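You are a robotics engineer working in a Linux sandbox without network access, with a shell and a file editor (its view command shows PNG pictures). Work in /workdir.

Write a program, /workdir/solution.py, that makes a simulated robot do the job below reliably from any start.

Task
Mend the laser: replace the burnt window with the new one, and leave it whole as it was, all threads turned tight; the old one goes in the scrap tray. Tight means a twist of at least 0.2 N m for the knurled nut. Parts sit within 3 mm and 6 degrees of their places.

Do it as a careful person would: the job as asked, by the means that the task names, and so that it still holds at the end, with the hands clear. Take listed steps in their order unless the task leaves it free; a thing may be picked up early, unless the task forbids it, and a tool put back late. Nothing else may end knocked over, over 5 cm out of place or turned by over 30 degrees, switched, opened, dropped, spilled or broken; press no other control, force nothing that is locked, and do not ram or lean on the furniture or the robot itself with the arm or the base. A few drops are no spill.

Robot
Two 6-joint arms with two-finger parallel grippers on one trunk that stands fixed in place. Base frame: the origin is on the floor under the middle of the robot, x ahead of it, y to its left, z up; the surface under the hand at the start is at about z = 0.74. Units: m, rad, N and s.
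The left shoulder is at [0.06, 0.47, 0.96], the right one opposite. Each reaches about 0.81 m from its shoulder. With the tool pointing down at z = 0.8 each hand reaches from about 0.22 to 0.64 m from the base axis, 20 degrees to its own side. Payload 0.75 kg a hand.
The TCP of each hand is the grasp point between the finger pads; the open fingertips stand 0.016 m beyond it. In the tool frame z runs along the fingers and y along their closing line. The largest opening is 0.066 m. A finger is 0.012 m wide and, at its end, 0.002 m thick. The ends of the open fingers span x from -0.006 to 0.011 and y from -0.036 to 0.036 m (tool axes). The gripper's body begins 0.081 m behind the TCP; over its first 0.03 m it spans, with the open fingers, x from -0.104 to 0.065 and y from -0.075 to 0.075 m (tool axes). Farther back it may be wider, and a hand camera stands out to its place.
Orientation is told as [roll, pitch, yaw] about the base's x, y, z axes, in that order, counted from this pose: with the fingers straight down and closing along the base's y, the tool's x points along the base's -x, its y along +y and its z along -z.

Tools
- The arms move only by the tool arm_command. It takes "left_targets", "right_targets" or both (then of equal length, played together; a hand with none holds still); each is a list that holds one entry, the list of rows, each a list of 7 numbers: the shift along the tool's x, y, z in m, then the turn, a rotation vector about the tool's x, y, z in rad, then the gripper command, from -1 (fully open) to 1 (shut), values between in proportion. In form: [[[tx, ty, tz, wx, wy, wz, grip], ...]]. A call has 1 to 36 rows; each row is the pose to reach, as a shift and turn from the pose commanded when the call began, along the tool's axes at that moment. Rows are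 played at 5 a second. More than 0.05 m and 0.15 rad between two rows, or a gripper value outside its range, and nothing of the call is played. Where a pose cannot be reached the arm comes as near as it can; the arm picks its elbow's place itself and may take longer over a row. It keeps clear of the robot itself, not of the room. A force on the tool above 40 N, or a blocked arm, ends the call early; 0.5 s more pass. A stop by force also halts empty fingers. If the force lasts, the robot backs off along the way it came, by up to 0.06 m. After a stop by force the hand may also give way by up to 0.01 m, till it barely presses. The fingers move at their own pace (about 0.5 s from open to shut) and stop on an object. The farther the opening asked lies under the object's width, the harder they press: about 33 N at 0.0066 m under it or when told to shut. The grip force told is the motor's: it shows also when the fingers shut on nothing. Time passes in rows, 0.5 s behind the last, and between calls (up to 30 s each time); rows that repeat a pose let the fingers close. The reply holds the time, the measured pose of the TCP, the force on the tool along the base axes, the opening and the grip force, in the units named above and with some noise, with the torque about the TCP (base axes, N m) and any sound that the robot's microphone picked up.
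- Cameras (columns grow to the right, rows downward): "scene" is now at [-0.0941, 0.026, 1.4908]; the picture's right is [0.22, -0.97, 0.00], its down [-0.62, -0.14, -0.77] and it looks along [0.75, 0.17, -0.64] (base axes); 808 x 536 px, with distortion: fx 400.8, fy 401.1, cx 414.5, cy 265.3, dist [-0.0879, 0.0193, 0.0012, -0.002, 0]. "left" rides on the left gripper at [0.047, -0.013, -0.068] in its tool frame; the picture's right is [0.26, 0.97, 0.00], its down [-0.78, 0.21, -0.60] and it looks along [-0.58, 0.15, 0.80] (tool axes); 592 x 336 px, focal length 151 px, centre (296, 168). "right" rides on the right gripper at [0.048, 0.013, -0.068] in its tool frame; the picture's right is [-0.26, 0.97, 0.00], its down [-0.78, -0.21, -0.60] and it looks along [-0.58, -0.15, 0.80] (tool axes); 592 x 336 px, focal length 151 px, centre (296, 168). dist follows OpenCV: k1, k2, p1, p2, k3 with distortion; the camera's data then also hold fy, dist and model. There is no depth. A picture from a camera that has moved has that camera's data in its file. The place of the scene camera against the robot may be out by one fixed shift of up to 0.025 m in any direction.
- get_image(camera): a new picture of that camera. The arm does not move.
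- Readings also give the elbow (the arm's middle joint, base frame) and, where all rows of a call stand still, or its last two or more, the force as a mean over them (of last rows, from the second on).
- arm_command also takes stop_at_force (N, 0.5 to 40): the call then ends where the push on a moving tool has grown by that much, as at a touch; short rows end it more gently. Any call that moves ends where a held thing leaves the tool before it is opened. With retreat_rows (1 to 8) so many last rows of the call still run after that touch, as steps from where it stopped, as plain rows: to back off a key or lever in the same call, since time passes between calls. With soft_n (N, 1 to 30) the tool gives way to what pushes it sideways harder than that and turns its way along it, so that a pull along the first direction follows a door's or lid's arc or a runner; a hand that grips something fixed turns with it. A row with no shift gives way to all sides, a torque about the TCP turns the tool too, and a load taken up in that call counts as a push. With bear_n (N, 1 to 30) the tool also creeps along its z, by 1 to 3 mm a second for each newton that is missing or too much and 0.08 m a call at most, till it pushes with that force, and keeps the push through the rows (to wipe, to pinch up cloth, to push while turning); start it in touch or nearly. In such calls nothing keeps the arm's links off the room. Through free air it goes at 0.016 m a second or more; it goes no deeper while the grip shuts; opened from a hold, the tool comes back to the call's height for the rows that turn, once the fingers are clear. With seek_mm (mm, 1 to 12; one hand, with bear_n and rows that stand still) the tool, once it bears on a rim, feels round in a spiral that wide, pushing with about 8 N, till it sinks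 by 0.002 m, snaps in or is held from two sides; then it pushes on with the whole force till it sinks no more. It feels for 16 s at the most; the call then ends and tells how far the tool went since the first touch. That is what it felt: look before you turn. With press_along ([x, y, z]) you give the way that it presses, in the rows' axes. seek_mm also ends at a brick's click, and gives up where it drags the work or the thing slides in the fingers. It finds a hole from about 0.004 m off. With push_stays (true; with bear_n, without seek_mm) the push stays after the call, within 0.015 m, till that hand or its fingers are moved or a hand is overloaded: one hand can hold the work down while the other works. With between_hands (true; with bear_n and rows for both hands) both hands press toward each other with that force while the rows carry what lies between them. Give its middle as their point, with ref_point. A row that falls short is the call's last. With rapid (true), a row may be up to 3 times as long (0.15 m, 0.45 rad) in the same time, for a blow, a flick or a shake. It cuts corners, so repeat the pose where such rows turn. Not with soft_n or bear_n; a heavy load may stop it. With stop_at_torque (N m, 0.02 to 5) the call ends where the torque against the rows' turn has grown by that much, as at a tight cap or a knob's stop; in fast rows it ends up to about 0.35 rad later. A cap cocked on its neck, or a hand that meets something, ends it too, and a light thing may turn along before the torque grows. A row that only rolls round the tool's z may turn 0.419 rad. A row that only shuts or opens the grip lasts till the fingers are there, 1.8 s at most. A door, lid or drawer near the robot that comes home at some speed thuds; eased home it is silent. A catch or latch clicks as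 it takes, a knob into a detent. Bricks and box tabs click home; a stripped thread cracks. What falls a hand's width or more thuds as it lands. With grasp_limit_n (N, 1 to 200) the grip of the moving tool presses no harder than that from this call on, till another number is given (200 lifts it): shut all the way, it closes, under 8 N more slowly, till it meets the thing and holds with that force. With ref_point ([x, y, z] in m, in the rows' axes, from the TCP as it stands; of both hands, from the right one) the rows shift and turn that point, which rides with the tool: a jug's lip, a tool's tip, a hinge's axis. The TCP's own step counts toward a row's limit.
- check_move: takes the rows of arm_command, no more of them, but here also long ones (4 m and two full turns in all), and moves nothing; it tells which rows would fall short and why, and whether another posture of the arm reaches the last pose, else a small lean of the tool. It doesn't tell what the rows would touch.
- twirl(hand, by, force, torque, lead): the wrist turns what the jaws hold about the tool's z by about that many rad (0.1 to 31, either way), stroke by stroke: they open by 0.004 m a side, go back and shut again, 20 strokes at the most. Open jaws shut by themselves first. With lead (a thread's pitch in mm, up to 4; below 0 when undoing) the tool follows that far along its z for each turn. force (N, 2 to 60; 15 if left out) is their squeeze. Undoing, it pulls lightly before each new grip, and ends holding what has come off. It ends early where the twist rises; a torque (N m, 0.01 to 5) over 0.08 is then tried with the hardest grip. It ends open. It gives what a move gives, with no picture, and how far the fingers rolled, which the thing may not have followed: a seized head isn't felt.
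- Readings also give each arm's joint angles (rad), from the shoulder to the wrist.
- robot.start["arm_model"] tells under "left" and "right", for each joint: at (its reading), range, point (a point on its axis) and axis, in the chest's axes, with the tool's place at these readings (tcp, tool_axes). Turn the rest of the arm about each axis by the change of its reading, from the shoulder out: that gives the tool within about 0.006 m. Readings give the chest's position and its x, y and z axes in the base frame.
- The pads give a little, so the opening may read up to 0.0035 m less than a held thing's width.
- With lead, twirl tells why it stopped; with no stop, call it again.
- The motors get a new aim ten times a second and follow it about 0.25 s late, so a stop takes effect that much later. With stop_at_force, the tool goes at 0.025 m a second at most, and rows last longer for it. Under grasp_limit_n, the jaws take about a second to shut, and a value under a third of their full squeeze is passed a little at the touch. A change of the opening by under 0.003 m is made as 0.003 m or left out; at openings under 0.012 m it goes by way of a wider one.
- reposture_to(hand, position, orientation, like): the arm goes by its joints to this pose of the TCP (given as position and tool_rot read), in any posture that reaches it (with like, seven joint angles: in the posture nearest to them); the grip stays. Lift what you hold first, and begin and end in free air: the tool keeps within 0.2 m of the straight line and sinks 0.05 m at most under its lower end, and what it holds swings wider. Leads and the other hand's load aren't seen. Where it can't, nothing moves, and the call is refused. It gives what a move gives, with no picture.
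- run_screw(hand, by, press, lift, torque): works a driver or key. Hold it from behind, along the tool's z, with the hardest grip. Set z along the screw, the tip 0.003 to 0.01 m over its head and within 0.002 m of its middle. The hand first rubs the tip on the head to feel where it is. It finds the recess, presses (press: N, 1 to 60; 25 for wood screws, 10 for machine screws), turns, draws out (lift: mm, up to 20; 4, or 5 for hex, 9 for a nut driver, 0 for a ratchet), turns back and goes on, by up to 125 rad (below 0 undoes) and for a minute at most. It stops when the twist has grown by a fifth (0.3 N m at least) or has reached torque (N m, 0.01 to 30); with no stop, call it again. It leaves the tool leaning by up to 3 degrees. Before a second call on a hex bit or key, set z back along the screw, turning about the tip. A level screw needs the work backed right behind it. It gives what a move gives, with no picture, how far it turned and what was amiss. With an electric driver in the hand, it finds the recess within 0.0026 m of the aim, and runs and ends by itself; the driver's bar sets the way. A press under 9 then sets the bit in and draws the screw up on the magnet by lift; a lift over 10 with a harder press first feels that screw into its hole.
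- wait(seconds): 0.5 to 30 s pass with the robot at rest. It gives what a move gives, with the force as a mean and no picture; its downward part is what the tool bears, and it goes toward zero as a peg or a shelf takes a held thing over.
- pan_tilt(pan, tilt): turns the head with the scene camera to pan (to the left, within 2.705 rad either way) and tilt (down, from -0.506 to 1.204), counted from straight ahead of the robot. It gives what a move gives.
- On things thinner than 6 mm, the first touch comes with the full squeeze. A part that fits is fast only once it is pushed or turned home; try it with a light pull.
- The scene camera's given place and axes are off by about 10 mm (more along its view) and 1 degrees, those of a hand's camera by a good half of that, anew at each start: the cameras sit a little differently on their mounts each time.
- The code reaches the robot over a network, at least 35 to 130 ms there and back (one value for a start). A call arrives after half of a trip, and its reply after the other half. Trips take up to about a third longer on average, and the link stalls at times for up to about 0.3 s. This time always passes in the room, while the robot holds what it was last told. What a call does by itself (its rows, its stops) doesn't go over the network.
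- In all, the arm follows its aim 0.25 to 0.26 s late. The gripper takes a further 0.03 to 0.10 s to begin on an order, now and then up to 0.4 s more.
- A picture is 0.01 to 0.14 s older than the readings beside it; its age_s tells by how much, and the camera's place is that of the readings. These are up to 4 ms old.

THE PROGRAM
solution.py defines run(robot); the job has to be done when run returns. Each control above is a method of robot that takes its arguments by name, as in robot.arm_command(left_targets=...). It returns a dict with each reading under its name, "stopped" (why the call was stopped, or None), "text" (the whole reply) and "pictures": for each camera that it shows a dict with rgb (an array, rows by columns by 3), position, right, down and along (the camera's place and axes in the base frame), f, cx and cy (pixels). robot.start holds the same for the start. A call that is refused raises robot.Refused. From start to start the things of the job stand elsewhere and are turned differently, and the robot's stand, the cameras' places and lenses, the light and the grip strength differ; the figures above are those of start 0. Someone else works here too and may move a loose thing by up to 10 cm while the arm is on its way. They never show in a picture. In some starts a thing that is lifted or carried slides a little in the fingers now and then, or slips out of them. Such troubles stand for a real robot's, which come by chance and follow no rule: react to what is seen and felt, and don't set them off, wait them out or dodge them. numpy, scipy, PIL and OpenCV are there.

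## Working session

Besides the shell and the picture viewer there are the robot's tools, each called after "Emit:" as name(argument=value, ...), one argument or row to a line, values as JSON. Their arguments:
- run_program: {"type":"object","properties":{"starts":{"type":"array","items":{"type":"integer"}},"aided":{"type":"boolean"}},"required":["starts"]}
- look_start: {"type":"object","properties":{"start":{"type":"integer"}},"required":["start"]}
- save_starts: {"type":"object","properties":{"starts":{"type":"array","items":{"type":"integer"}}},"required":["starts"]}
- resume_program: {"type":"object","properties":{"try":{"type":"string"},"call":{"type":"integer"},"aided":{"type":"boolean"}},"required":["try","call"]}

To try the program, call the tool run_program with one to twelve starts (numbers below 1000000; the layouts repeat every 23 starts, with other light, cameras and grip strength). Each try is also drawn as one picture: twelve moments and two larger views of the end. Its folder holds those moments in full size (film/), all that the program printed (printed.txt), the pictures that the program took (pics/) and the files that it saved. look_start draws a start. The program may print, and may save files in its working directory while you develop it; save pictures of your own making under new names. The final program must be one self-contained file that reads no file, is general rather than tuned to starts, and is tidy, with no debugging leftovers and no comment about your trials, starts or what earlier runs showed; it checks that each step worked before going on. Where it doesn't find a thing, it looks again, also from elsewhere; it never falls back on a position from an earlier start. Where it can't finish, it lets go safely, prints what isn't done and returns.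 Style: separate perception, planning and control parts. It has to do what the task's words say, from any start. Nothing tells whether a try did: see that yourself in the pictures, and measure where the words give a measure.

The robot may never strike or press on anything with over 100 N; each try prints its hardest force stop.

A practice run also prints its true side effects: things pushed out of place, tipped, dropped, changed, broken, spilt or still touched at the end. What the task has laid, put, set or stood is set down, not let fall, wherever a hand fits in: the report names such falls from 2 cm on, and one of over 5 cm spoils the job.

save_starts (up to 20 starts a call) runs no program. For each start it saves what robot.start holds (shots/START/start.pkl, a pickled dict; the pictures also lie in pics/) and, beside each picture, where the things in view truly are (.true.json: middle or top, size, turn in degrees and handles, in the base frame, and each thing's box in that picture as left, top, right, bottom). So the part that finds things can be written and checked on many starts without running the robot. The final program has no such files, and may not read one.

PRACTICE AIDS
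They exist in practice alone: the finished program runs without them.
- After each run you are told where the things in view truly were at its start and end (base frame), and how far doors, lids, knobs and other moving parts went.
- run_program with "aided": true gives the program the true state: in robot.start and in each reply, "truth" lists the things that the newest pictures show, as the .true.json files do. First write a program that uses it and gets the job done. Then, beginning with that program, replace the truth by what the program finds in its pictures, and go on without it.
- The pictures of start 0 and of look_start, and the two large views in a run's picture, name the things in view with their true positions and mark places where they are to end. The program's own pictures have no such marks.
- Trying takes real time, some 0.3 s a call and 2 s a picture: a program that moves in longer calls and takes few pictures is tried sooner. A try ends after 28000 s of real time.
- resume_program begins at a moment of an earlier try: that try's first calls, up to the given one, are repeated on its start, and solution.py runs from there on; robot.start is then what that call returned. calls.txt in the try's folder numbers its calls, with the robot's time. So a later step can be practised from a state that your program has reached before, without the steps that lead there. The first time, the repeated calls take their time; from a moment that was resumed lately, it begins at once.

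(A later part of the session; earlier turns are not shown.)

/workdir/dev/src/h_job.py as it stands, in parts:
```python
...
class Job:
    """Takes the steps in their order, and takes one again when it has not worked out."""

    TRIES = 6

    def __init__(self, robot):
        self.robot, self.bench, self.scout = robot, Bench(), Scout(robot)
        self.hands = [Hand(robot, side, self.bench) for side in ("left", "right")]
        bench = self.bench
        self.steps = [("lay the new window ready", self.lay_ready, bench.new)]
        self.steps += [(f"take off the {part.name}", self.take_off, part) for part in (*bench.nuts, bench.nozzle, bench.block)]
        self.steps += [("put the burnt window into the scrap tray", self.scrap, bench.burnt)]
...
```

```bash
cd /workdir; sed -n 290,560p dev/src/g_hand.py; cat dev/mk.sh dev/ev.sh
```

```text
            self.travel(shifted(spot() @ grip, (aside, 0, 0.055)))
            if follow(self._view(), tray, 8 * MM, 0.05):
                return self.lay(spot())
        raise Trouble("the scrap tray is not where it was")

    # ---- plates on the studs

    def _plate_at(self, height):
        """The tool's pose that holds a plate over the studs, with its underside at a height."""
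        seat = self.bench.seat_for(self.load, inverse(self.hold), self.arm)
        return shifted(seat, UP * (height - self.load.seat[2, 3])) @ inverse(self.hold)

    def _load_height(self):
        return (self.arm.tool @ self.hold)[2, 3] - TABLE_Z

    def _draw_up(self, height):
        """Draws the held plate straight up the studs to at least a height; returns the view that shows it there."""
        aim = self._load_height()
        for _ in range(12):
            aim = min(aim + 0.01, self._load_height() + 0.016)
            self.arm.glide(self._plate_at(aim), 0.003, GUIDED)
            if self._load_height() >= height:
                view = self._check_hold()
                if self._load_height() >= height:
                    return view
        raise Trouble(f"the {self.load.name} sticks on the studs")

    def _let_down(self):
        """Lowers the held plate along the studs into its seat, and lets go."""
        part, arm = self.load, self.arm
        for height in np.arange(self._load_height() - 8 * MM, part.seat[2, 3] + 2 * MM, -8 * MM):
            arm.glide(self._plate_at(height), 0.003, GUIDED)
            if arm.tool[2, 3] > self._plate_at(height)[2, 3] + 9 * MM:
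                raise Trouble(f"the {part.name} sticks on the studs")
        self._check_hold()
        goal = self._plate_at(part.seat[2, 3])
        if self._touch_down(goal) > 4 * MM:
            raise Trouble(f"the {part.name} does not go down to its seat")
        part.seated, part.pose = True, goal @ self.hold
        self.let_go()
        arm.glide(shifted(goal, UP * 0.025), 0.008)

    def _catches_block(self):
        """Whether the fingertips reach under the thin nozzle, or the block is seen to rise with it."""
        view = self._draw_up(self.load.seat[2, 3] + 8 * MM)
        view.screens.pop()
        too_deep = carry(inverse(self.hold), FINGER[:2])[:, 2].min() < 0.4 * MM
        return too_deep or Overview(view).shows_fitting(self.arm.tool @ self.hold)

    def lift_off(self, part):
        """Takes a plate off the studs, gripping it higher after each time that the grip was too deep."""
        arm, goal = self.arm, shifted(self._over(part), UP * MM * len(part.tried))
        arm.open_to(FULL_OPENING)
        self.travel(self._aloft(goal))
        self._sight(0.025, 5 * MM)
        self._go(shifted(goal, UP * 0.022), near=2 * MM, height=3 * MM)
        if not Overview(self._sight()).shows(part.kind, part.pose):
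            part.without = None
            raise Trouble(f"the {part.name} is not on the laser")
        self.error_at_studs = arm.twist, arm.offset
        self._grip(part, goal, FULL_OPENING)
        self._check_hold()
        if part.kind is NOZZLE and self._catches_block():
            part.tried.append(goal)
            self._let_down()
            raise Trouble("the fingers catch the air jet block as well")
        self.slide_off()

    def slide_off(self):
        """Draws the held plate clear of the studs."""
        part, clear = self.load, STUD_TOP + 8 * MM
        if self._load_height() < clear:
            self._draw_up(clear)
        part.seated, part.pose, part.tried = False, None, []

    def _line_up_plate(self):
        """Brings a plate over the studs. The laser is sighted from beside it, where the plate does not hide it."""
        goal_at, aside = self._plate_at, np.array([-0.035, 0, 0])
        self.arm.twist, self.arm.offset = self.error_at_studs
        self.travel(self._aloft(shifted(goal_at(STUD_TOP + 0.03), aside)))
        self._check_hold()
        if not 0 < lean_of(inverse(self.hold)) < 0.6:
            raise Trouble("it has swung round between the fingers")
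        self._go(shifted(goal_at(STUD_TOP + 0.02), aside), near=3 * MM, height=4 * MM)
        self._sight(0.012, 2.5 * MM)
        self._go(shifted(goal_at(STUD_TOP + 0.012), aside / 2), 0.005, near=2 * MM, height=3 * MM)
        self._sight(0.008, 1.5 * MM, needed=False)
        self._go(goal_at(STUD_TOP + 0.008), 0.005, near=1.2 * MM, height=2.5 * MM)
        self._sight(0.003, MM, needed=False)

    def _landings(self, goal_at):
        """Yields the aims for setting the load on the studs' tips: their middle, then round that.

        Before each one the load hangs just over the tips. Where it has come
        down beside its aim, the next aim allows for that.
        """
        arm, name = self.arm, self.load.name
        around, drift = ring_marks((0, 0, 0), 1.3 * MM, 6)[0], np.zeros(3)
        for aside in (*np.zeros((3, 3)), *around[::2], *around[1::2]):
            def aim_at(height, by=aside - drift):
                return shifted(goal_at(height), by)
            self._go(aim_at(STUD_TOP + 3.5 * MM), 0.003, near=0.7 * MM, height=2 * MM)
            yield aim_at
            drift = drift + 0.5 * (gap(goal_at(STUD_TOP) @ self.hold, arm.tool @ self.hold)[0] - aside) * (1, 1, 0)
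            arm.glide(aim_at(STUD_TOP + 5 * MM), 0.004, BLOCKED)
        raise Trouble(f"the {name} does not go onto the studs")

    def put_on(self):
        """Threads the held plate onto the studs and lowers it into its seat."""
        part, arm = self.load, self.arm
        self._line_up_plate()
        for aim_at in self._landings(self._plate_at):
            arm.glide(aim_at(STUD_TOP - 4 * MM), 0.002, GUIDED)
            if arm.tool[2, 3] > aim_at(STUD_TOP - 4.5 * MM)[2, 3]:
                arm.glide(aim_at(STUD_TOP - 9 * MM), 0.003, BLOCKED)
            self._check_hold()
            holes = carry(arm.tool @ self.hold, [(0, -STUD_Y, 0), (0, STUD_Y, 0)])
            if holes[:, 2].max() < TABLE_Z + STUD_TOP - 3 * MM:
                break
            if np.ptp(holes[:, 2]) > 5 * MM:
                raise Trouble("only one of its holes takes a stud")
        self._let_down()
        if not self.sees_seated(part):
            raise Trouble(f"the {part.name} does not sit right")

    # ---- nuts on the studs

    def _on_nut(self, nut, way):
        """The tool's pose for a stroke on a nut, which rises half a millimetre with each half turn."""
        return stroke_pose(self.arm, self.bench.seat(nut)[:3, 3] + UP * min(nut.half_turns, 10) * 0.5 * MM, way)

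    def _come_over(self, nut, way):
        self.arm.open_to(50 * MM)
        self.travel(self._aloft(self._on_nut(nut, way)))
        self._sight(0.02, 4 * MM)
        self._go(shifted(self._on_nut(nut, way), UP * 0.025), near=2 * MM, height=3 * MM)
        self._sight()
        self._go(self._on_nut(nut, way), 0.006)

    def _bite(self, nut, way):
        """Shuts the fingers on a nut for the next stroke."""
        self.arm.settle(self._on_nut(nut, way), 1.5 * MM, 2.2 * MM, rounds=5)
        self.arm.open_to(0)
        if abs(self.arm.opening - NUT.width) > 3 * MM:
            raise Trouble(f"the fingers miss the {nut.name}")

    def _comes_free(self, height, pull):
        """Whether the gripped nut rises from a height by more than its thread allows, if need be under a light pull."""
        arm, free = self.arm, height + 2.2 * MM
        start = shifted(arm.aimed, UP * (arm.tool[2, 3] - arm.aimed[2, 3]))
        if arm.tool[2, 3] > free or not pull:
            return arm.tool[2, 3] > free
        with suppress(Blocked):
            arm.glide(shifted(start, UP * 7 * MM), 0.004, BLOCKED, 0)
        if arm.tool[2, 3] > free:
            return True
        with suppress(Blocked):
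            arm.glide(start, 0.005, BLOCKED, 0)
        return False

    def unscrew(self, nut):
        arm = self.arm
        self._come_over(nut, -1)
        for _ in range(24):
            self._bite(nut, -1)
            height = arm.tool[2, 3]
            arm.spin(-self.STROKE)
            nut.half_turns += 1
            if nut.half_turns > 8 and self._comes_free(height, nut.half_turns > 10):
                pads = (arm.tool @ inverse(FROM_PADS))[:3, 3]
                self.load, self.hold = nut, squared(inverse(arm.tool) @ pose(pads - UP * NUT_PADS))
                arm.glide(shifted(arm.aimed, UP * 0.03), 0.004, GUIDED)
                self._check_hold()
                nut.seated, nut.pose = False, None
                return
            arm.open_to(self.STROKE_OPENING)
            arm.spin(self.STROKE)
        raise Trouble(f"the {nut.name} does not come off")

    def _sight_stud(self, view, nut):
        """Sets the aim right by the stud itself, for the plates lie on the studs with some play."""
        seat, plates = self.bench.seat(nut), self.bench.plates
        view.screens += [(plate.kind.shape, plate.pose) for plate in plates]
        seen = fit_thing(view, STUD_END, seat, [1e-4] * 3 + [1.2 * MM, 1.2 * MM, 0.1 * MM])
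        if seen is not None:
            shift = pose(seat[:3, 3] - seen[:3, 3])
            self.arm.believe(shift @ self.arm.tool)
            for plate in plates:
                plate.pose = shift @ plate.pose

    def _line_up_nut(self, goal_at):
        """Brings a nut over its stud; goal_at gives the tool's pose for a height of its underside."""
        self.travel(self._aloft(goal_at(STUD_TOP + 0.03)))
        self._go(goal_at(STUD_TOP + 0.03), near=4 * MM, height=5 * MM)
        self._sight_stud(self._sight(0.02, 4 * MM), self.load)
        self._go(goal_at(STUD_TOP + 0.012), 0.005, near=2 * MM, height=3 * MM)
        self._sight(0.015, 3 * MM)
        self._go(goal_at(STUD_TOP + 0.006), 0.005, near=1.2 * MM, height=2.5 * MM)
        self._sight(0.008, 1.2 * MM)

    def start_nut(self):
        """Sets the held nut on its stud and gives it the first half turn."""
        nut, arm = self.load, self.arm
        stud = self.bench.seat(nut)[:3, 3] - UP * nut.seat[2, 3]

        def goal_at(height):
            T = stroke_pose(arm, stud + UP * height, 1)
            return shifted(T, stud + UP * height - (T @ self.hold)[:3, 3])
        self._line_up_nut(goal_at)
        for aim_at in self._landings(goal_at):
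            arm.glide(aim_at(STUD_TOP - 3 * MM), 0.0015, BLOCKED, 0.04)
            self._touch_down(aim_at(THREAD_START))
            self._sight(0.008, 1.5 * MM)
            P = arm.tool @ self.hold
            if P[2, 3] < TABLE_Z + THREAD_START + 2.5 * MM and apart(P, self.bench.seat(nut)) < 3.5 * MM:
                break
        arm.spin(self.STROKE, 0.2)
        nut.seated, nut.pose, nut.half_turns = True, self.bench.seat(nut), 12
        self.let_go(self.STROKE_OPENING)
        arm.spin(-self.STROKE)

    def _twist_home(self):
        """Turns a nut that has met resistance on in small steps; tells whether it got tight."""
        twists = [0.0]
        while len(twists) < 20 and twists[-1] < self.TIGHT:
            self.arm.spin(0.05)
            twists.append(self.arm.twisting)
            if len(twists) > 6 and twists[-1] < twists[-6] + 0.04:
                break
        return twists[-1] > self.TIGHT_ENOUGH

    def tighten(self, nut):
        arm = self.arm
        if apart(arm.tool, nut.pose) > 8 * MM or arm.tool[2, 3] > self._on_nut(nut, 1)[2, 3] + 0.01:
            self._come_over(nut, 1)
        for _ in range(24):
            self._bite(nut, 1)
            start = arm.aim[ROLL]
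            tight = not arm.spin(self.STROKE, 0.2, stop_at_torque=0.15) and self._twist_home()
            nut.half_turns = 0 if tight else max(nut.half_turns - 1, 0)
            arm.open_to(50 * MM if tight else self.STROKE_OPENING)
            if tight:
                return self._check_nut(nut)
            arm.spin(-abs(arm.aim[ROLL] - start))
        raise Trouble(f"the {nut.name} does not get tight")

    def _check_nut(self, nut):
        """Sees that a tight nut is right down on the nozzle."""
        self.arm.glide(shifted(self.arm.aimed, UP * 0.025), 0.008)
        view = self._sight(without=nut)
        seen = fit_thing(view, NUT.shape, nut.pose, [0.01, 0.01, 0.001, 0.7 * MM, 0.7 * MM, 3 * MM])
        if seen is None or seen[2, 3] > nut.pose[2, 3] + 3.5 * MM:
            raise Trouble(f"the {nut.name} is not down on the nozzle")


#!/bin/bash
# usage: mk.sh [extra files...]  -> solution.py
cd /workdir; cat dev/src/*.py "$@" > solution.py; python3 -m py_compile solution.py
#!/bin/bash
# ev.sh RUN [pattern]: the events about a part
grep -n "DROP\|RECOVER\|TROUBLE\|^= inspect\|^= search\|  found\|^= pick\|^= lay\|^== STEP\|  held\|  touch\|  grip\|^= topple\|^= drag" /workdir/runs/$1/log.txt | grep -v "search scrap" | sed -E "s/ +/ /g; s/\[ /[/g; s/\.0([],])/\1/g; s/'[a-z ]{4}', //g; s/, / /g" | cut -c1-${W:-190}
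```

```bash
cd /workdir; sed -i 's/    TRIES = 6/    TRIES = 8/' dev/src/h_job.py; cp -r dev/src dev/src_057; dev/mk.sh dev/dbg.py dev/dbg2.py; cat dev/dbg.py dev/dbg2.py | head -220
```

```text
import pickle, time
np.set_printoptions(precision=1, suppress=True, linewidth=220)
LOGF = open('log.txt', 'w')
def log(*a):
    LOGF.write(' '.join(str(x) for x in a)+'\n'); LOGF.flush()
PICS = []
class Spy:
    def __init__(s, robot):
        s._r = robot; s.start = robot.start; s.Refused = robot.Refused; s.n = 0; s.last = robot.start; s.truth = robot.start.get('truth')
    def __getattr__(s, name):
        f = getattr(s._r, name)
        def call(**k):
            s.n += 1
            try: r = f(**k)
            except Exception as e:
                log(f'#{s.n} {name} REFUSED', e); raise
            if r.get('truth'): s.truth = r['truth']
            if name == 'get_image':
                log(f'#{s.n} image', k['camera'])
                PICS.append(dict(n=s.n, cam=k['camera'], pic={a: b for a, b in r['pictures'][k['camera']].items() if a != 'rgb'}, read={a: b for a, b in s.last.items() if a not in ('pictures', 'text', 'truth')}, truth=r.get('truth')))
                pickle.dump(PICS, open('pics.pkl', 'wb'))
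                return r
            if 'left_position' not in r:
                log(f'#{s.n} {name}', r['text'][:300]); return r
            s.last = r
            side = k.get('hand') or ('right' if 'right_targets' in k else 'left')
            o = {a: b for a, b in k.items() if not a.endswith('targets') and a != 'hand'}
            rows = k.get(side + '_targets')
            mv = '' if not rows else f'{len(rows[0])}r {np.array(rows[0][-1][:3])*1000} g{rows[0][-1][6]:.2f}'
            extra = [l for l in r['text'].split('\n') if l and not l.startswith(('time_s', 'left_', 'right_', 'chest', 'head', 'left joints', 'right joints', 'stopped', 'stops so far'))]
            g = lambda n: np.array(r[f'{side}_{n}'])
            log(f"#{s.n} t{r['time_s']:.0f} {name[:3]} {side[0]} {mv} {o or ''} p{g('position')*1000} r{np.degrees(g('tool_rot'))} F{g('wrist_force')} T{(g('wrist_torque')*100).round()} w{g('width')*1000:.1f} gf{g('gripper_force')}", r['stopped'] or '', extra or '')
            return r
        return call

def _wrap(cls, name, show):
    f = getattr(cls, name)
    def g(self, *a, **k):
        n = SPY[0].n
        try: r = f(self, *a, **k)
        except Trouble as e:
            if not getattr(e, 'told', 0): e.told = 1; log(f'!! TROUBLE in {name}: {e}')
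            raise
        try: s = show(self, r, SPY[0].n-n, *a, **k)
        except Exception as e: s = f'SHOWFAIL {name} {e}'
        if s: log(s)
        return r
    setattr(cls, name, g)
SPY = []
def _tr(part=None):
    return [(t['name'][:4], (np.array(t['centre'])*1000).round().tolist(), t['yaw'], t['tilt']) for t in SPY[0].truth or [] if 'centre' in t and (part is None or t['name'].split()[-1] == part.name.split()[-1])]
_P = lambda T: None if T is None else f'{T[:3,3]*1000} {turn_of(T[:3,:3])/DEG}'
_wrap(Fit, '__init__', lambda s, r, n, *a, **k: f'   fit {s.score:.2f} {s.count} ' + (f'{s.change[:3]/DEG} {s.change[3:]*1000}' if s.count else ''))
_wrap(Eye, 'sight', lambda s, r, n, *a, **k: f'  sight {r} twist {turn_of(s.arm.twist)/DEG} offset {s.arm.offset*1000}')
_wrap(Arm, 'settle', lambda s, r, n, g, *a, **k: f'  settle {r} {n} {gap(s.tool, g)[0]*1000} {gap(s.tool, g)[1]/DEG} st {s.chain.stretch(s.reading):.3f}')
_wrap(Hand, '_check_hold', lambda s, r, n, *a: f'  held {_P(s.arm.tool @ s.hold)} in {s.hold[:3,3]*1000} {_tr(s.load)}')
_wrap(Hand, '_sight', lambda s, r, n, *a, **k: s.load and f'  toseat {gap(s.bench.seat(s.load), s.arm.tool @ s.hold)[0]*1000} tilt {tilt_of(s.arm.tool @ s.hold)/DEG:.1f}')
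_follow = follow
def follow(view, part, *a):
    r = _follow(view, part, *a)
    if part.kind is TRAY: log(f'  tray {r} {_P(part.pose)}')
    return r
_wrap(Hand, '_find', lambda s, r, n, p, *a: f'  found {_P(p.pose)} {_tr(p)}')
_wrap(Hand, '_touch_down', lambda s, r, n, *a: f'  touch {r*1000:.1f} {n}')
_wrap(Hand, '_comes_free', lambda s, r, n, *a: f'  free {r} {n}')
_wrap(Hand, '_twist_home', lambda s, r, n, *a: f'  twist {r} {n} {s.arm.twisting:.2f}')
_wrap(Hand, '_grip', lambda s, r, n, p, g, o: f'  grip {s.arm.opening*1000:.1f} {gap(s.arm.tool, g)[0]*1000} {n}')
_wrap(Hand, 'sees_seated', lambda s, r, n, *a: f'  seated {r}')
_wrap(Job, 'inspect', lambda s, r, n, p, g: f"= inspect {_P(g)} -> {r[0]:.2f} {_P(r[1])} {_tr(p)}")
_wrap(Job, 'search', lambda s, r, n, p, *a: f'= search {p.name} {_P(p.pose)} {_tr(p)}')
for _n in 'calibrate get_bearings topple drag pick lay lay_in_tray lift_off put_on unscrew start_nut tighten'.split():
    _wrap(Hand, _n, lambda s, r, n, *a, _n=_n: f'= {_n} {s.arm.side} done in {n}')
FITS = []
_NAMES = {id(v): k for k, v in dict(BODY=BODY, NUT=NUT.shape, NOZZLE=NOZZLE.shape, BLOCK=BLOCK.shape, WINDOW=WINDOW.shape, TRAY=TRAY.shape, STUD_END=STUD_END, FALLEN_NUT=FALLEN_NUT).items()}
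def _raw(things): return [(_NAMES.get(id(sh)) or [(s.corners, s.planes) for s in sh if hasattr(s, 'planes')], T) for sh, T in things]
def _keep(s, r, n, *a, **k):
    if s.things:
        FITS.append(dict(n=SPY[0].n, camera=s.view.camera, screens=_raw(s.view.screens), things=_raw(s.things), pivot=s.pivot, doubt=s.doubt, tries=a[4] if len(a) > 4 else 4, score=s.score, motion=s.motion))
        pickle.dump(FITS, open('fits.pkl', 'wb'))
_wrap(Fit, '__init__', _keep)
def _dump(job, failed=False):
    b = job.bench
    state = dict(studs=[h.error_at_studs for h in job.hands], without=[p.without and job.steps[0][2] is p and cv2.imencode('.jpg', p.without.rgb, [cv2.IMWRITE_JPEG_QUALITY, 93])[1].tobytes() for p in b.parts], failed=failed, loads=[(h.load and b.parts.index(h.load), h.hold) for h in job.hands], steps=len(job.steps), laser=b.laser, bare=np.packbits(b.bare), error=job.scout.error, parts=[(p.pose, p.seated, p.half_turns) for p in b.parts],
                 hands=[(h.eye.mount, {k: getattr(h.arm, k) for k in 'twist offset order aim sag play grip mass'.split()}) for h in job.hands])
    import zlib, base64
    open(f'state{len(job.steps):02d}_{SPY[0].n}.py', 'w').write('STATE=' + repr(base64.b64encode(zlib.compress(pickle.dumps(state)))) + '\n')
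def _restore(job):
    import zlib, base64
    s = pickle.loads(zlib.decompress(base64.b64decode(STATE))); b = job.bench
    b.laser = s['laser']; b.bare = np.unpackbits(s['bare'])[:190*420].reshape(190, 420).astype(bool); job.scout.error = s['error']
    for p, v in zip(b.parts, s['parts']): p.pose, p.seated, p.half_turns = v
    for h, (m, d) in zip(job.hands, s['hands']): h.eye.mount = m; h.arm.__dict__.update(d); h.error_at_studs = s.get('studs', [0, 0])[h.sign < 0] or (h.arm.twist, h.arm.offset)
    job.steps[:] = job.steps[-s['steps']:]
    for h, (i, hold) in zip(job.hands, s.get('loads', ())): h.load, h.hold = i and b.parts[i], hold
    for p, w in zip(b.parts, s.get('without', ())):
        if w: v = job.scout.view(); p.without = View(dict(rgb=cv2.imdecode(np.frombuffer(w, np.uint8), 1), f=v.focal[0], fy=v.focal[1], cx=v.centre[0]+.5, cy=v.centre[1]+.5, dist=v.warp), v.camera)
    if s.get('failed'):
        name, step, part = job.steps[0]; first = [1]
        def again(part):
            if first: first.pop(); raise Trouble('resumed')
            return step(part)
        job.steps[0] = (name, again, part)
_recover = Job.recover
def _r2(job, part):
    h = job.hands[0]
    with suppress(Trouble): h.arm._play([h.arm.order], [h.arm.grip])
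    _dump(job, True); log(f'-- RECOVER state{len(job.steps):02d}_{SPY[0].n}')
    return _recover(job, part)
Job.recover = _r2
JOB = []
_persist = Job.persist
def _p2(job, name, step, part):
    h = job.hands[0]; h.arm._play([h.arm.order], [h.arm.grip])
    _dump(job); log(f'== STEP {job.steps[0][0]} t={SPY[0].last["time_s"]:.0f} real={time.time()-T0:.0f}')
    return _persist(job, name, step, part)
Job.persist = _p2
T0 = time.time()
if 'STATE' in globals(): Job.prepare = _restore
_print = print
def print(*a): log('PRINT', *a); _print(*a)
def run(robot):
    SPY.append(Spy(robot))
    JOB.append(Job(SPY[0]))
    try: (MAIN if 'MAIN' in globals() else Job.run)(JOB[0])
    except Exception:
        import traceback; t = traceback.format_exc(); log(t); _print('CRASH', t[-300:])
    log(f'== END real={time.time()-T0:.0f}')
```

Emit:
run_program(
  starts=[377,378,379,380,381,382,383,384,385,386,387,388],
)

```text
start 377: the program ran to its end; ended at 1523 s after 831 calls; force stops 0; side effects: none; picture: runs/058_start377/film.png
truly, at the start (base frame, m): new window middle [0.34, -0.082, 0.746], turned -77.0 degrees; air jet block middle [0.443, 0.01, 0.84], turned -90.0 degrees; copper nozzle middle [0.443, 0.01, 0.865], turned -90.0 degrees; knurled nut middle [0.443, 0.058, 0.868], turned -90.0 degrees; knurled nut middle [0.443, -0.038, 0.868], turned -90.0 degrees; burnt window middle [0.443, 0.01, 0.826], turned -90.0 degrees; scrap tray top [0.448, 0.28, 0.744], turned -90.0 degrees; clean pad middle [0.428, -0.24, 0.742], turned -90.0 degrees; scrap tray middle [0.448, 0.28, 0.755], turned -90.0 degrees; leaflet middle [0.652, -0.024, 0.873], turned -96.0 degrees
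truly, at the end (base frame, m): new window middle [0.443, 0.009, 0.826], turned -90.0 degrees; air jet block middle [0.442, 0.009, 0.84], turned -90.0 degrees; copper nozzle middle [0.442, 0.009, 0.865], turned -90.0 degrees; knurled nut middle [0.443, 0.058, 0.868], turned 12.0 degrees; knurled nut middle [0.443, -0.038, 0.868], turned 31.0 degrees; burnt window middle [0.45, 0.279, 0.75], turned -91.0 degrees; scrap tray top [0.448, 0.28, 0.744], turned -90.0 degrees; scrap tray middle [0.448, 0.28, 0.755], turned -90.0 degrees; clean pad middle [0.428, -0.24, 0.742], turned -90.0 degrees
Could not yet take off the air jet block: it slipped out of the fingers.
The laser is mended, and the burnt window lies in the scrap tray.

start 378: the program ran to its end; ended at 1409 s after 754 calls; force stops 0; side effects: none; picture: runs/058_start378/film.png
truly, at the start (base frame, m): new window middle [0.327, -0.259, 0.75], turned -55.0 degrees; air jet block middle [0.443, 0.01, 0.84], turned -90.0 degrees; copper nozzle middle [0.443, 0.01, 0.865], turned -90.0 degrees; knurled nut middle [0.443, 0.058, 0.868], turned -90.0 degrees; knurled nut middle [0.443, -0.038, 0.868], turned -90.0 degrees; burnt window middle [0.443, 0.01, 0.826], turned -90.0 degrees; scrap tray top [0.448, 0.28, 0.744], turned -90.0 degrees; clean pad middle [0.356, -0.203, 0.742], turned -103.0 degrees; scrap tray middle [0.448, 0.28, 0.755], turned -90.0 degrees
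truly, at the end (base frame, m): new window middle [0.444, 0.01, 0.826], turned -90.0 degrees; air jet block middle [0.444, 0.009, 0.84], turned -90.0 degrees; copper nozzle middle [0.444, 0.009, 0.865], turned -90.0 degrees; knurled nut middle [0.443, 0.058, 0.868], turned 28.0 degrees; knurled nut middle [0.443, -0.038, 0.868], turned 33.0 degrees; burnt window middle [0.45, 0.28, 0.75], turned -90.0 degrees; scrap tray top [0.448, 0.28, 0.744], turned -90.0 degrees; scrap tray middle [0.448, 0.28, 0.755], turned -90.0 degrees; clean pad middle [0.357, -0.203, 0.742], turned -103.0 degrees
The laser is mended, and the burnt window lies in the scrap tray.

start 379: the program ran to its end; ended at 1510 s after 819 calls; force stops 0; side effects: none; picture: runs/058_start379/film.png
truly, at the start (base frame, m): new window middle [0.389, -0.183, 0.75], turned -59.0 degrees; air jet block middle [0.443, 0.01, 0.84], turned -90.0 degrees; copper nozzle middle [0.443, 0.01, 0.865], turned -90.0 degrees; knurled nut middle [0.443, 0.058, 0.868], turned -90.0 degrees; knurled nut middle [0.443, -0.038, 0.868], turned -90.0 degrees; burnt window middle [0.443, 0.01, 0.826], turned -90.0 degrees; scrap tray top [0.448, 0.28, 0.744], turned -90.0 degrees; scrap tray middle [0.448, 0.28, 0.755], turned -90.0 degrees; clean pad middle [0.333, -0.21, 0.742], turned -111.0 degrees
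truly, at the end (base frame, m): new window middle [0.443, 0.009, 0.826], turned -90.0 degrees; air jet block middle [0.443, 0.01, 0.84], turned -90.0 degrees; copper nozzle middle [0.443, 0.009, 0.865], turned -90.0 degrees; knurled nut middle [0.443, 0.058, 0.868], turned 26.0 degrees; knurled nut middle [0.443, -0.038, 0.868], turned 32.0 degrees; burnt window middle [0.45, 0.278, 0.75], turned -91.0 degrees; scrap tray top [0.448, 0.28, 0.744], turned -90.0 degrees; scrap tray middle [0.448, 0.28, 0.755], turned -90.0 degrees; clean pad middle [0.333, -0.21, 0.742], turned -111.0 degrees
Could not yet take off the nozzle: it slipped out of the fingers.
Could not yet put on the new window: it slipped out of the fingers.
The laser is mended, and the burnt window lies in the scrap tray.

start 380: the program ran to its end; ended at 1289 s after 740 calls; force stops 0; side effects: none; picture: runs/058_start380/film.png
truly, at the start (base frame, m): new window middle [0.542, -0.178, 0.75], turned -111.0 degrees; air jet block middle [0.443, 0.01, 0.84], turned -90.0 degrees; copper nozzle middle [0.443, 0.01, 0.865], turned -90.0 degrees; knurled nut middle [0.443, 0.058, 0.868], turned -90.0 degrees; knurled nut middle [0.443, -0.038, 0.868], turned -90.0 degrees; burnt window middle [0.443, 0.01, 0.826], turned -90.0 degrees; scrap tray top [0.448, 0.28, 0.744], turned -90.0 degrees; scrap tray middle [0.448, 0.28, 0.755], turned -90.0 degrees; clean pad middle [0.533, -0.239, 0.742], turned -77.0 degrees
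truly, at the end (base frame, m): new window middle [0.443, 0.009, 0.826], turned -90.0 degrees; air jet block middle [0.443, 0.009, 0.84], turned -90.0 degrees; copper nozzle middle [0.444, 0.009, 0.865], turned -90.0 degrees; knurled nut middle [0.443, 0.058, 0.868], turned 25.0 degrees; knurled nut middle [0.443, -0.038, 0.868], turned 26.0 degrees; burnt window middle [0.452, 0.281, 0.75], turned -91.0 degrees; scrap tray top [0.448, 0.28, 0.744], turned -90.0 degrees; scrap tray middle [0.448, 0.28, 0.755], turned -90.0 degrees; clean pad middle [0.533, -0.239, 0.742], turned -77.0 degrees
The laser is mended, and the burnt window lies in the scrap tray.

start 381: the program ran to its end; ended at 1941 s after 917 calls; force stops 0; side effects: none; picture: runs/058_start381/film.png
truly, at the start (base frame, m): new window middle [0.403, -0.287, 0.75], turned 90.0 degrees; air jet block middle [0.443, 0.01, 0.84], turned -90.0 degrees; copper nozzle middle [0.443, 0.01, 0.865], turned -90.0 degrees; knurled nut middle [0.443, 0.058, 0.868], turned -90.0 degrees; knurled nut middle [0.443, -0.038, 0.868], turned -90.0 degrees; burnt window middle [0.443, 0.01, 0.826], turned -90.0 degrees; scrap tray top [0.448, 0.28, 0.744], turned -90.0 degrees; clean pad middle [0.362, -0.259, 0.742], turned -77.0 degrees; scrap tray middle [0.448, 0.28, 0.755], turned -90.0 degrees; leaflet middle [0.697, -0.018, 0.873], turned -74.0 degrees
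truly, at the end (base frame, m): new window middle [0.444, 0.009, 0.826], turned 90.0 degrees; air jet block middle [0.444, 0.009, 0.84], turned -90.0 degrees; copper nozzle middle [0.444, 0.009, 0.865], turned -90.0 degrees; knurled nut middle [0.391, 0.183, 0.752], turned -75.0 degrees; knurled nut middle [0.419, -0.132, 0.753], turned -166.0 degrees; burnt window middle [0.452, 0.28, 0.75], turned -90.0 degrees; scrap tray top [0.448, 0.28, 0.744], turned -90.0 degrees; clean pad middle [0.362, -0.259, 0.742], turned -77.0 degrees; scrap tray middle [0.448, 0.28, 0.755], turned -90.0 degrees
Could not yet screw the left nut tight: it slipped out of the fingers.
Could not yet screw the left nut tight: no hand can get at the left nut.
Could not yet screw the left nut tight: no hand can get at the left nut.
Could not yet screw the left nut tight: the left nut is not where it was.
Could not yet screw the left nut tight: the left nut is not where it was.
Could not yet screw the left nut tight: the left nut is not where it was.
Could not yet screw the left nut tight: the left nut is not where it was.
Stopped: no hand can get at the left nut. Not done: screw the left nut tight; screw the right nut tight; leave the burnt window in the scrap tray.

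start 382: the program ran to its end; ended at 1318 s after 772 calls; force stops 0; side effects: none; picture: runs/058_start382/film.png
truly, at the start (base frame, m): new window middle [0.549, -0.061, 0.749], turned -98.0 degrees; air jet block middle [0.493, 0.11, 0.84], turned -90.0 degrees; copper nozzle middle [0.493, 0.11, 0.865], turned -90.0 degrees; knurled nut middle [0.493, 0.158, 0.868], turned -90.0 degrees; knurled nut middle [0.493, 0.062, 0.868], turned -90.0 degrees; burnt window middle [0.493, 0.11, 0.826], turned -90.0 degrees; scrap tray top [0.498, 0.38, 0.744], turned -90.0 degrees; clean pad middle [0.487, -0.13, 0.742], turned -92.0 degrees
truly, at the end (base frame, m): new window middle [0.493, 0.11, 0.826], turned -90.0 degrees; air jet block middle [0.494, 0.109, 0.84], turned -90.0 degrees; copper nozzle middle [0.494, 0.11, 0.865], turned -90.0 degrees; knurled nut middle [0.493, 0.158, 0.868], turned -3.0 degrees; knurled nut middle [0.493, 0.062, 0.868], turned 45.0 degrees; burnt window middle [0.501, 0.382, 0.75], turned -90.0 degrees; scrap tray top [0.498, 0.38, 0.744], turned -90.0 degrees; scrap tray middle [0.498, 0.38, 0.755], turned -90.0 degrees
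Could not yet take off the nozzle: the fingers catch the air jet block as well.
The laser is mended, and the burnt window lies in the scrap tray.

start 383: the program ran to its end; ended at 1375 s after 781 calls; force stops 0; side effects: none; picture: runs/058_start383/film.png
truly, at the start (base frame, m): new window middle [0.423, -0.186, 0.749], turned 14.0 degrees; air jet block middle [0.443, 0.01, 0.84], turned -90.0 degrees; copper nozzle middle [0.443, 0.01, 0.865], turned -90.0 degrees; knurled nut middle [0.443, 0.058, 0.868], turned -90.0 degrees; knurled nut middle [0.443, -0.038, 0.868], turned -90.0 degrees; burnt window middle [0.443, 0.01, 0.826], turned -90.0 degrees; scrap tray top [0.448, 0.28, 0.744], turned -90.0 degrees; clean pad middle [0.394, -0.285, 0.742], turned -125.0 degrees; scrap tray middle [0.448, 0.28, 0.755], turned -90.0 degrees; leaflet middle [0.698, -0.042, 0.873], turned -80.0 degrees
truly, at the end (base frame, m): new window middle [0.444, 0.009, 0.826], turned 90.0 degrees; air jet block middle [0.444, 0.009, 0.84], turned -90.0 degrees; copper nozzle middle [0.444, 0.009, 0.865], turned -90.0 degrees; knurled nut middle [0.443, 0.058, 0.868], turned 30.0 degrees; knurled nut middle [0.443, -0.038, 0.868], turned 33.0 degrees; burnt window middle [0.45, 0.28, 0.75], turned -91.0 degrees; scrap tray top [0.448, 0.28, 0.744], turned -90.0 degrees; clean pad middle [0.394, -0.285, 0.742], turned -125.0 degrees; scrap tray middle [0.448, 0.28, 0.755], turned -90.0 degrees
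The laser is mended, and the burnt window lies in the scrap tray.

start 384: the program ran to its end; ended at 1425 s after 843 calls; force stops 1, the hardest at 40 N; side effects: none; picture: runs/058_start384/film.png
truly, at the start (base frame, m): new window middle [0.305, -0.217, 0.746], turned -38.0 degrees; air jet block middle [0.443, 0.01, 0.84], turned -90.0 degrees; copper nozzle middle [0.443, 0.01, 0.865], turned -90.0 degrees; knurled nut middle [0.443, 0.058, 0.868], turned -90.0 degrees; knurled nut middle [0.443, -0.038, 0.868], turned -90.0 degrees; burnt window middle [0.443, 0.01, 0.826], turned -90.0 degrees; scrap tray top [0.448, 0.28, 0.744], turned -90.0 degrees; scrap tray middle [0.448, 0.28, 0.755], turned -90.0 degrees; clean pad middle [0.428, -0.24, 0.742], turned -90.0 degrees
truly, at the end (base frame, m): new window middle [0.444, 0.009, 0.826], turned -90.0 degrees; air jet block middle [0.444, 0.009, 0.84], turned -90.0 degrees; copper nozzle middle [0.444, 0.009, 0.865], turned -90.0 degrees; knurled nut middle [0.443, 0.058, 0.868], turned 29.0 degrees; knurled nut middle [0.443, -0.038, 0.868], turned 31.0 degrees; burnt window middle [0.452, 0.283, 0.75], turned -89.0 degrees; scrap tray top [0.448, 0.28, 0.744], turned -90.0 degrees; scrap tray middle [0.448, 0.28, 0.755], turned -90.0 degrees; clean pad middle [0.428, -0.24, 0.742], turned -90.0 degrees
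Could not yet take off the nozzle: the fingers catch the air jet block as well.
Could not yet screw the right nut tight: the right arm did not get through.
The laser is mended, and the burnt window lies in the scrap tray.

start 385: the program ran to its end; ended at 1366 s after 752 calls; force stops 0; side effects: none; picture: runs/058_start385/film.png
truly, at the start (base frame, m): new window middle [0.321, -0.063, 0.75], turned 114.0 degrees; air jet block middle [0.443, 0.01, 0.84], turned -90.0 degrees; copper nozzle middle [0.443, 0.01, 0.865], turned -90.0 degrees; knurled nut middle [0.443, 0.058, 0.868], turned -90.0 degrees; knurled nut middle [0.443, -0.038, 0.868], turned -90.0 degrees; burnt window middle [0.443, 0.01, 0.826], turned -90.0 degrees; scrap tray top [0.448, 0.28, 0.744], turned -90.0 degrees; clean pad middle [0.321, -0.112, 0.742], turned -89.0 degrees; scrap tray middle [0.448, 0.28, 0.755], turned -90.0 degrees
truly, at the end (base frame, m): new window middle [0.444, 0.009, 0.826], turned 90.0 degrees; air jet block middle [0.444, 0.009, 0.84], turned -90.0 degrees; copper nozzle middle [0.444, 0.009, 0.865], turned -90.0 degrees; knurled nut middle [0.443, 0.058, 0.868], turned 28.0 degrees; knurled nut middle [0.443, -0.038, 0.868], turned -154.0 degrees; burnt window middle [0.451, 0.276, 0.75], turned -90.0 degrees; scrap tray top [0.448, 0.28, 0.744], turned -90.0 degrees; scrap tray middle [0.448, 0.28, 0.755], turned -90.0 degrees; clean pad middle [0.321, -0.112, 0.742], turned -89.0 degrees
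The laser is mended, and the burnt window lies in the scrap tray.

start 386: the program ran to its end; ended at 1492 s after 802 calls; force stops 0; side effects: none; picture: runs/058_start386/film.png
truly, at the start (base frame, m): new window middle [0.302, -0.156, 0.746], turned -136.0 degrees; air jet block middle [0.443, 0.01, 0.84], turned -90.0 degrees; copper nozzle middle [0.443, 0.01, 0.865], turned -90.0 degrees; knurled nut middle [0.443, 0.058, 0.868], turned -90.0 degrees; knurled nut middle [0.443, -0.038, 0.868], turned -90.0 degrees; burnt window middle [0.443, 0.01, 0.826], turned -90.0 degrees; scrap tray top [0.448, 0.28, 0.744], turned -90.0 degrees; clean pad middle [0.428, -0.24, 0.742], turned -90.0 degrees; scrap tray middle [0.448, 0.28, 0.755], turned -90.0 degrees; leaflet middle [0.713, 0.086, 0.873], turned -85.0 degrees
truly, at the end (base frame, m): new window middle [0.444, 0.009, 0.826], turned 90.0 degrees; air jet block middle [0.444, 0.009, 0.84], turned -90.0 degrees; copper nozzle middle [0.444, 0.01, 0.865], turned -90.0 degrees; knurled nut middle [0.443, 0.058, 0.868], turned 26.0 degrees; knurled nut middle [0.443, -0.038, 0.868], turned 32.0 degrees; burnt window middle [0.451, 0.281, 0.75], turned -90.0 degrees; scrap tray top [0.448, 0.28, 0.744], turned -90.0 degrees; scrap tray middle [0.448, 0.28, 0.755], turned -90.0 degrees; clean pad middle [0.428, -0.24, 0.742], turned -90.0 degrees
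Could not yet take off the nozzle: it slipped out of the fingers.
Could not yet put on the air jet block: the air jet block is not where it was.
Could not yet put on the nozzle: it slipped out of the fingers.
The laser is mended, and the burnt window lies in the scrap tray.

start 387: the program ran to its end; ended at 1397 s after 774 calls; force stops 0; side effects: none; picture: runs/058_start387/film.png
truly, at the start (base frame, m): new window middle [0.292, -0.016, 0.746], turned -58.0 degrees; air jet block middle [0.443, 0.01, 0.84], turned -90.0 degrees; copper nozzle middle [0.443, 0.01, 0.865], turned -90.0 degrees; knurled nut middle [0.443, 0.058, 0.868], turned -90.0 degrees; knurled nut middle [0.443, -0.038, 0.868], turned -90.0 degrees; burnt window middle [0.443, 0.01, 0.826], turned -90.0 degrees; scrap tray top [0.448, 0.28, 0.744], turned -90.0 degrees; scrap tray middle [0.448, 0.28, 0.755], turned -90.0 degrees; clean pad middle [0.428, -0.24, 0.742], turned -90.0 degrees
truly, at the end (base frame, m): new window middle [0.444, 0.01, 0.826], turned 90.0 degrees; air jet block middle [0.444, 0.009, 0.84], turned -90.0 degrees; copper nozzle middle [0.444, 0.01, 0.865], turned -90.0 degrees; knurled nut middle [0.443, 0.058, 0.868], turned -149.0 degrees; knurled nut middle [0.443, -0.038, 0.868], turned 30.0 degrees; burnt window middle [0.449, 0.28, 0.75], turned -90.0 degrees; scrap tray top [0.448, 0.28, 0.744], turned -90.0 degrees; scrap tray middle [0.448, 0.28, 0.755], turned -90.0 degrees; clean pad middle [0.428, -0.24, 0.742], turned -90.0 degrees
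The laser is mended, and the burnt window lies in the scrap tray.

start 388: the program ran to its end; ended at 1146 s after 639 calls; force stops 0; side effects: none; picture: runs/058_start388/film.png
truly, at the start (base frame, m): new window middle [0.312, -0.013, 0.746], turned -138.0 degrees; air jet block middle [0.443, 0.11, 0.84], turned -90.0 degrees; copper nozzle middle [0.443, 0.11, 0.865], turned -90.0 degrees; knurled nut middle [0.443, 0.158, 0.868], turned -90.0 degrees; knurled nut middle [0.443, 0.062, 0.868], turned -90.0 degrees; burnt window middle [0.443, 0.11, 0.826], turned -90.0 degrees; scrap tray top [0.448, 0.38, 0.744], turned -90.0 degrees; clean pad middle [0.428, -0.14, 0.742], turned -90.0 degrees; leaflet middle [0.684, -0.012, 0.873], turned -92.0 degrees; scrap tray middle [0.448, 0.38, 0.755], turned -90.0 degrees
truly, at the end (base frame, m): new window middle [0.443, 0.109, 0.826], turned -90.0 degrees; air jet block middle [0.443, 0.109, 0.84], turned -90.0 degrees; copper nozzle middle [0.444, 0.11, 0.865], turned -90.0 degrees; knurled nut middle [0.443, 0.158, 0.868], turned 32.0 degrees; knurled nut middle [0.443, 0.062, 0.868], turned 24.0 degrees; burnt window middle [0.451, 0.381, 0.75], turned -90.0 degrees; scrap tray top [0.448, 0.38, 0.744], turned -90.0 degrees; scrap tray middle [0.448, 0.38, 0.755], turned -90.0 degrees; clean pad middle [0.428, -0.14, 0.742], turned -90.0 degrees
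Could not yet put on the new window: the new window is not where it was.
The laser is mended, and the burnt window lies in the scrap tray.
```

```bash
cd /workdir; W=170 dev/ev.sh 058_start381 | awk '/screw the left/{f=1} f' | head -90
```

```text
825:== STEP screw the left nut tight t=939 real=942
841: found [378.3 136. 739.1] [-0. 0. 0.] []
846: found [377.5 136.3 739.1] [-0. -0. 0.] []
853: grip 24.0 [0.4 -0.5 0.1] 5
857: held [376.9 136.4 760.6] [-0.2 -0.2 0.1] in [1.2 0.1 26.6] []
858:= pick left done in 21
861:!! TROUBLE in start_nut: it slipped out of the fingers
864:-- RECOVER state03_540
1037:= inspect [468. 90. 740.] [0. 0. 0.] -> 0.45 [471.5 74.3 761.5] [0.1 127.2 127.2] []
1141:= inspect [216. 210. 740.] [0. 0. 0.] -> 0.00 None []
1315:= inspect [390. 186. 740.] [0. 0. 0.] -> 0.64 [378.4 188.2 744.3] [52.9 47. 73.8] []
1316:= search left nut [378.4 188.2 744.3] [52.9 47. 73.8] []
1324:-- RECOVER state03_614
1514:= inspect [468. 96. 740.] [0. 0. 0.] -> 0.45 [484. 94.4 775.1] [179. -0.1 0.3] []
1515:= search left nut [484. 94.4 775.1] [179. -0.1 0.3] []
1529: found [468.4 58. 775.3] [179.1 -0.1 0.3] []
1532:= pick left done in 6
1535:-- RECOVER state03_651
1718:= inspect [468. 93. 740.] [0. 0. 0.] -> 0.46 [472. 75.3 761.4] [0.8 -127.5 -126.3] []
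1719:= search left nut [472. 75.3 761.4] [0.8 -127.5 -126.3] []
1739:!! TROUBLE in _find: the left nut is not where it was
1742:-- RECOVER state03_702
1873:= inspect [216. 207. 740.] [0. 0. 0.] -> 0.00 None []
2059:= inspect [468. 96. 740.] [0. 0. 0.] -> 0.45 [471.7 75.2 761.3] [1.6 -126.7 -126.4] []
2060:= search left nut [471.7 75.2 761.3] [1.6 -126.7 -126.4] []
2074:!! TROUBLE in _find: the left nut is not where it was
2077:-- RECOVER state03_770
2294:= inspect [468. 96. 740.] [0. 0. 0.] -> 0.45 [482. 94.1 774.2] [179.5 0.1 0.5] []
2295:= search left nut [482. 94.1 774.2] [179.5 0.1 0.5] []
2309:!! TROUBLE in _find: the left nut is not where it was
2312:-- RECOVER state03_820
2514:= inspect [468. 93. 740.] [0. 0. 0.] -> 0.45 [471.9 75.3 761.4] [0.5 -127.8 -126.3] []
2515:= search left nut [471.9 75.3 761.4] [0.5 -127.8 -126.3] []
2535:!! TROUBLE in _find: the left nut is not where it was
2538:-- RECOVER state03_870
2728:= inspect [468. 90. 740.] [0. 0. 0.] -> 0.47 [471.9 75. 761.1] [1.2 -126.5 -126.9] []
2729:= search left nut [471.9 75. 761.1] [1.2 -126.5 -126.9] []
```

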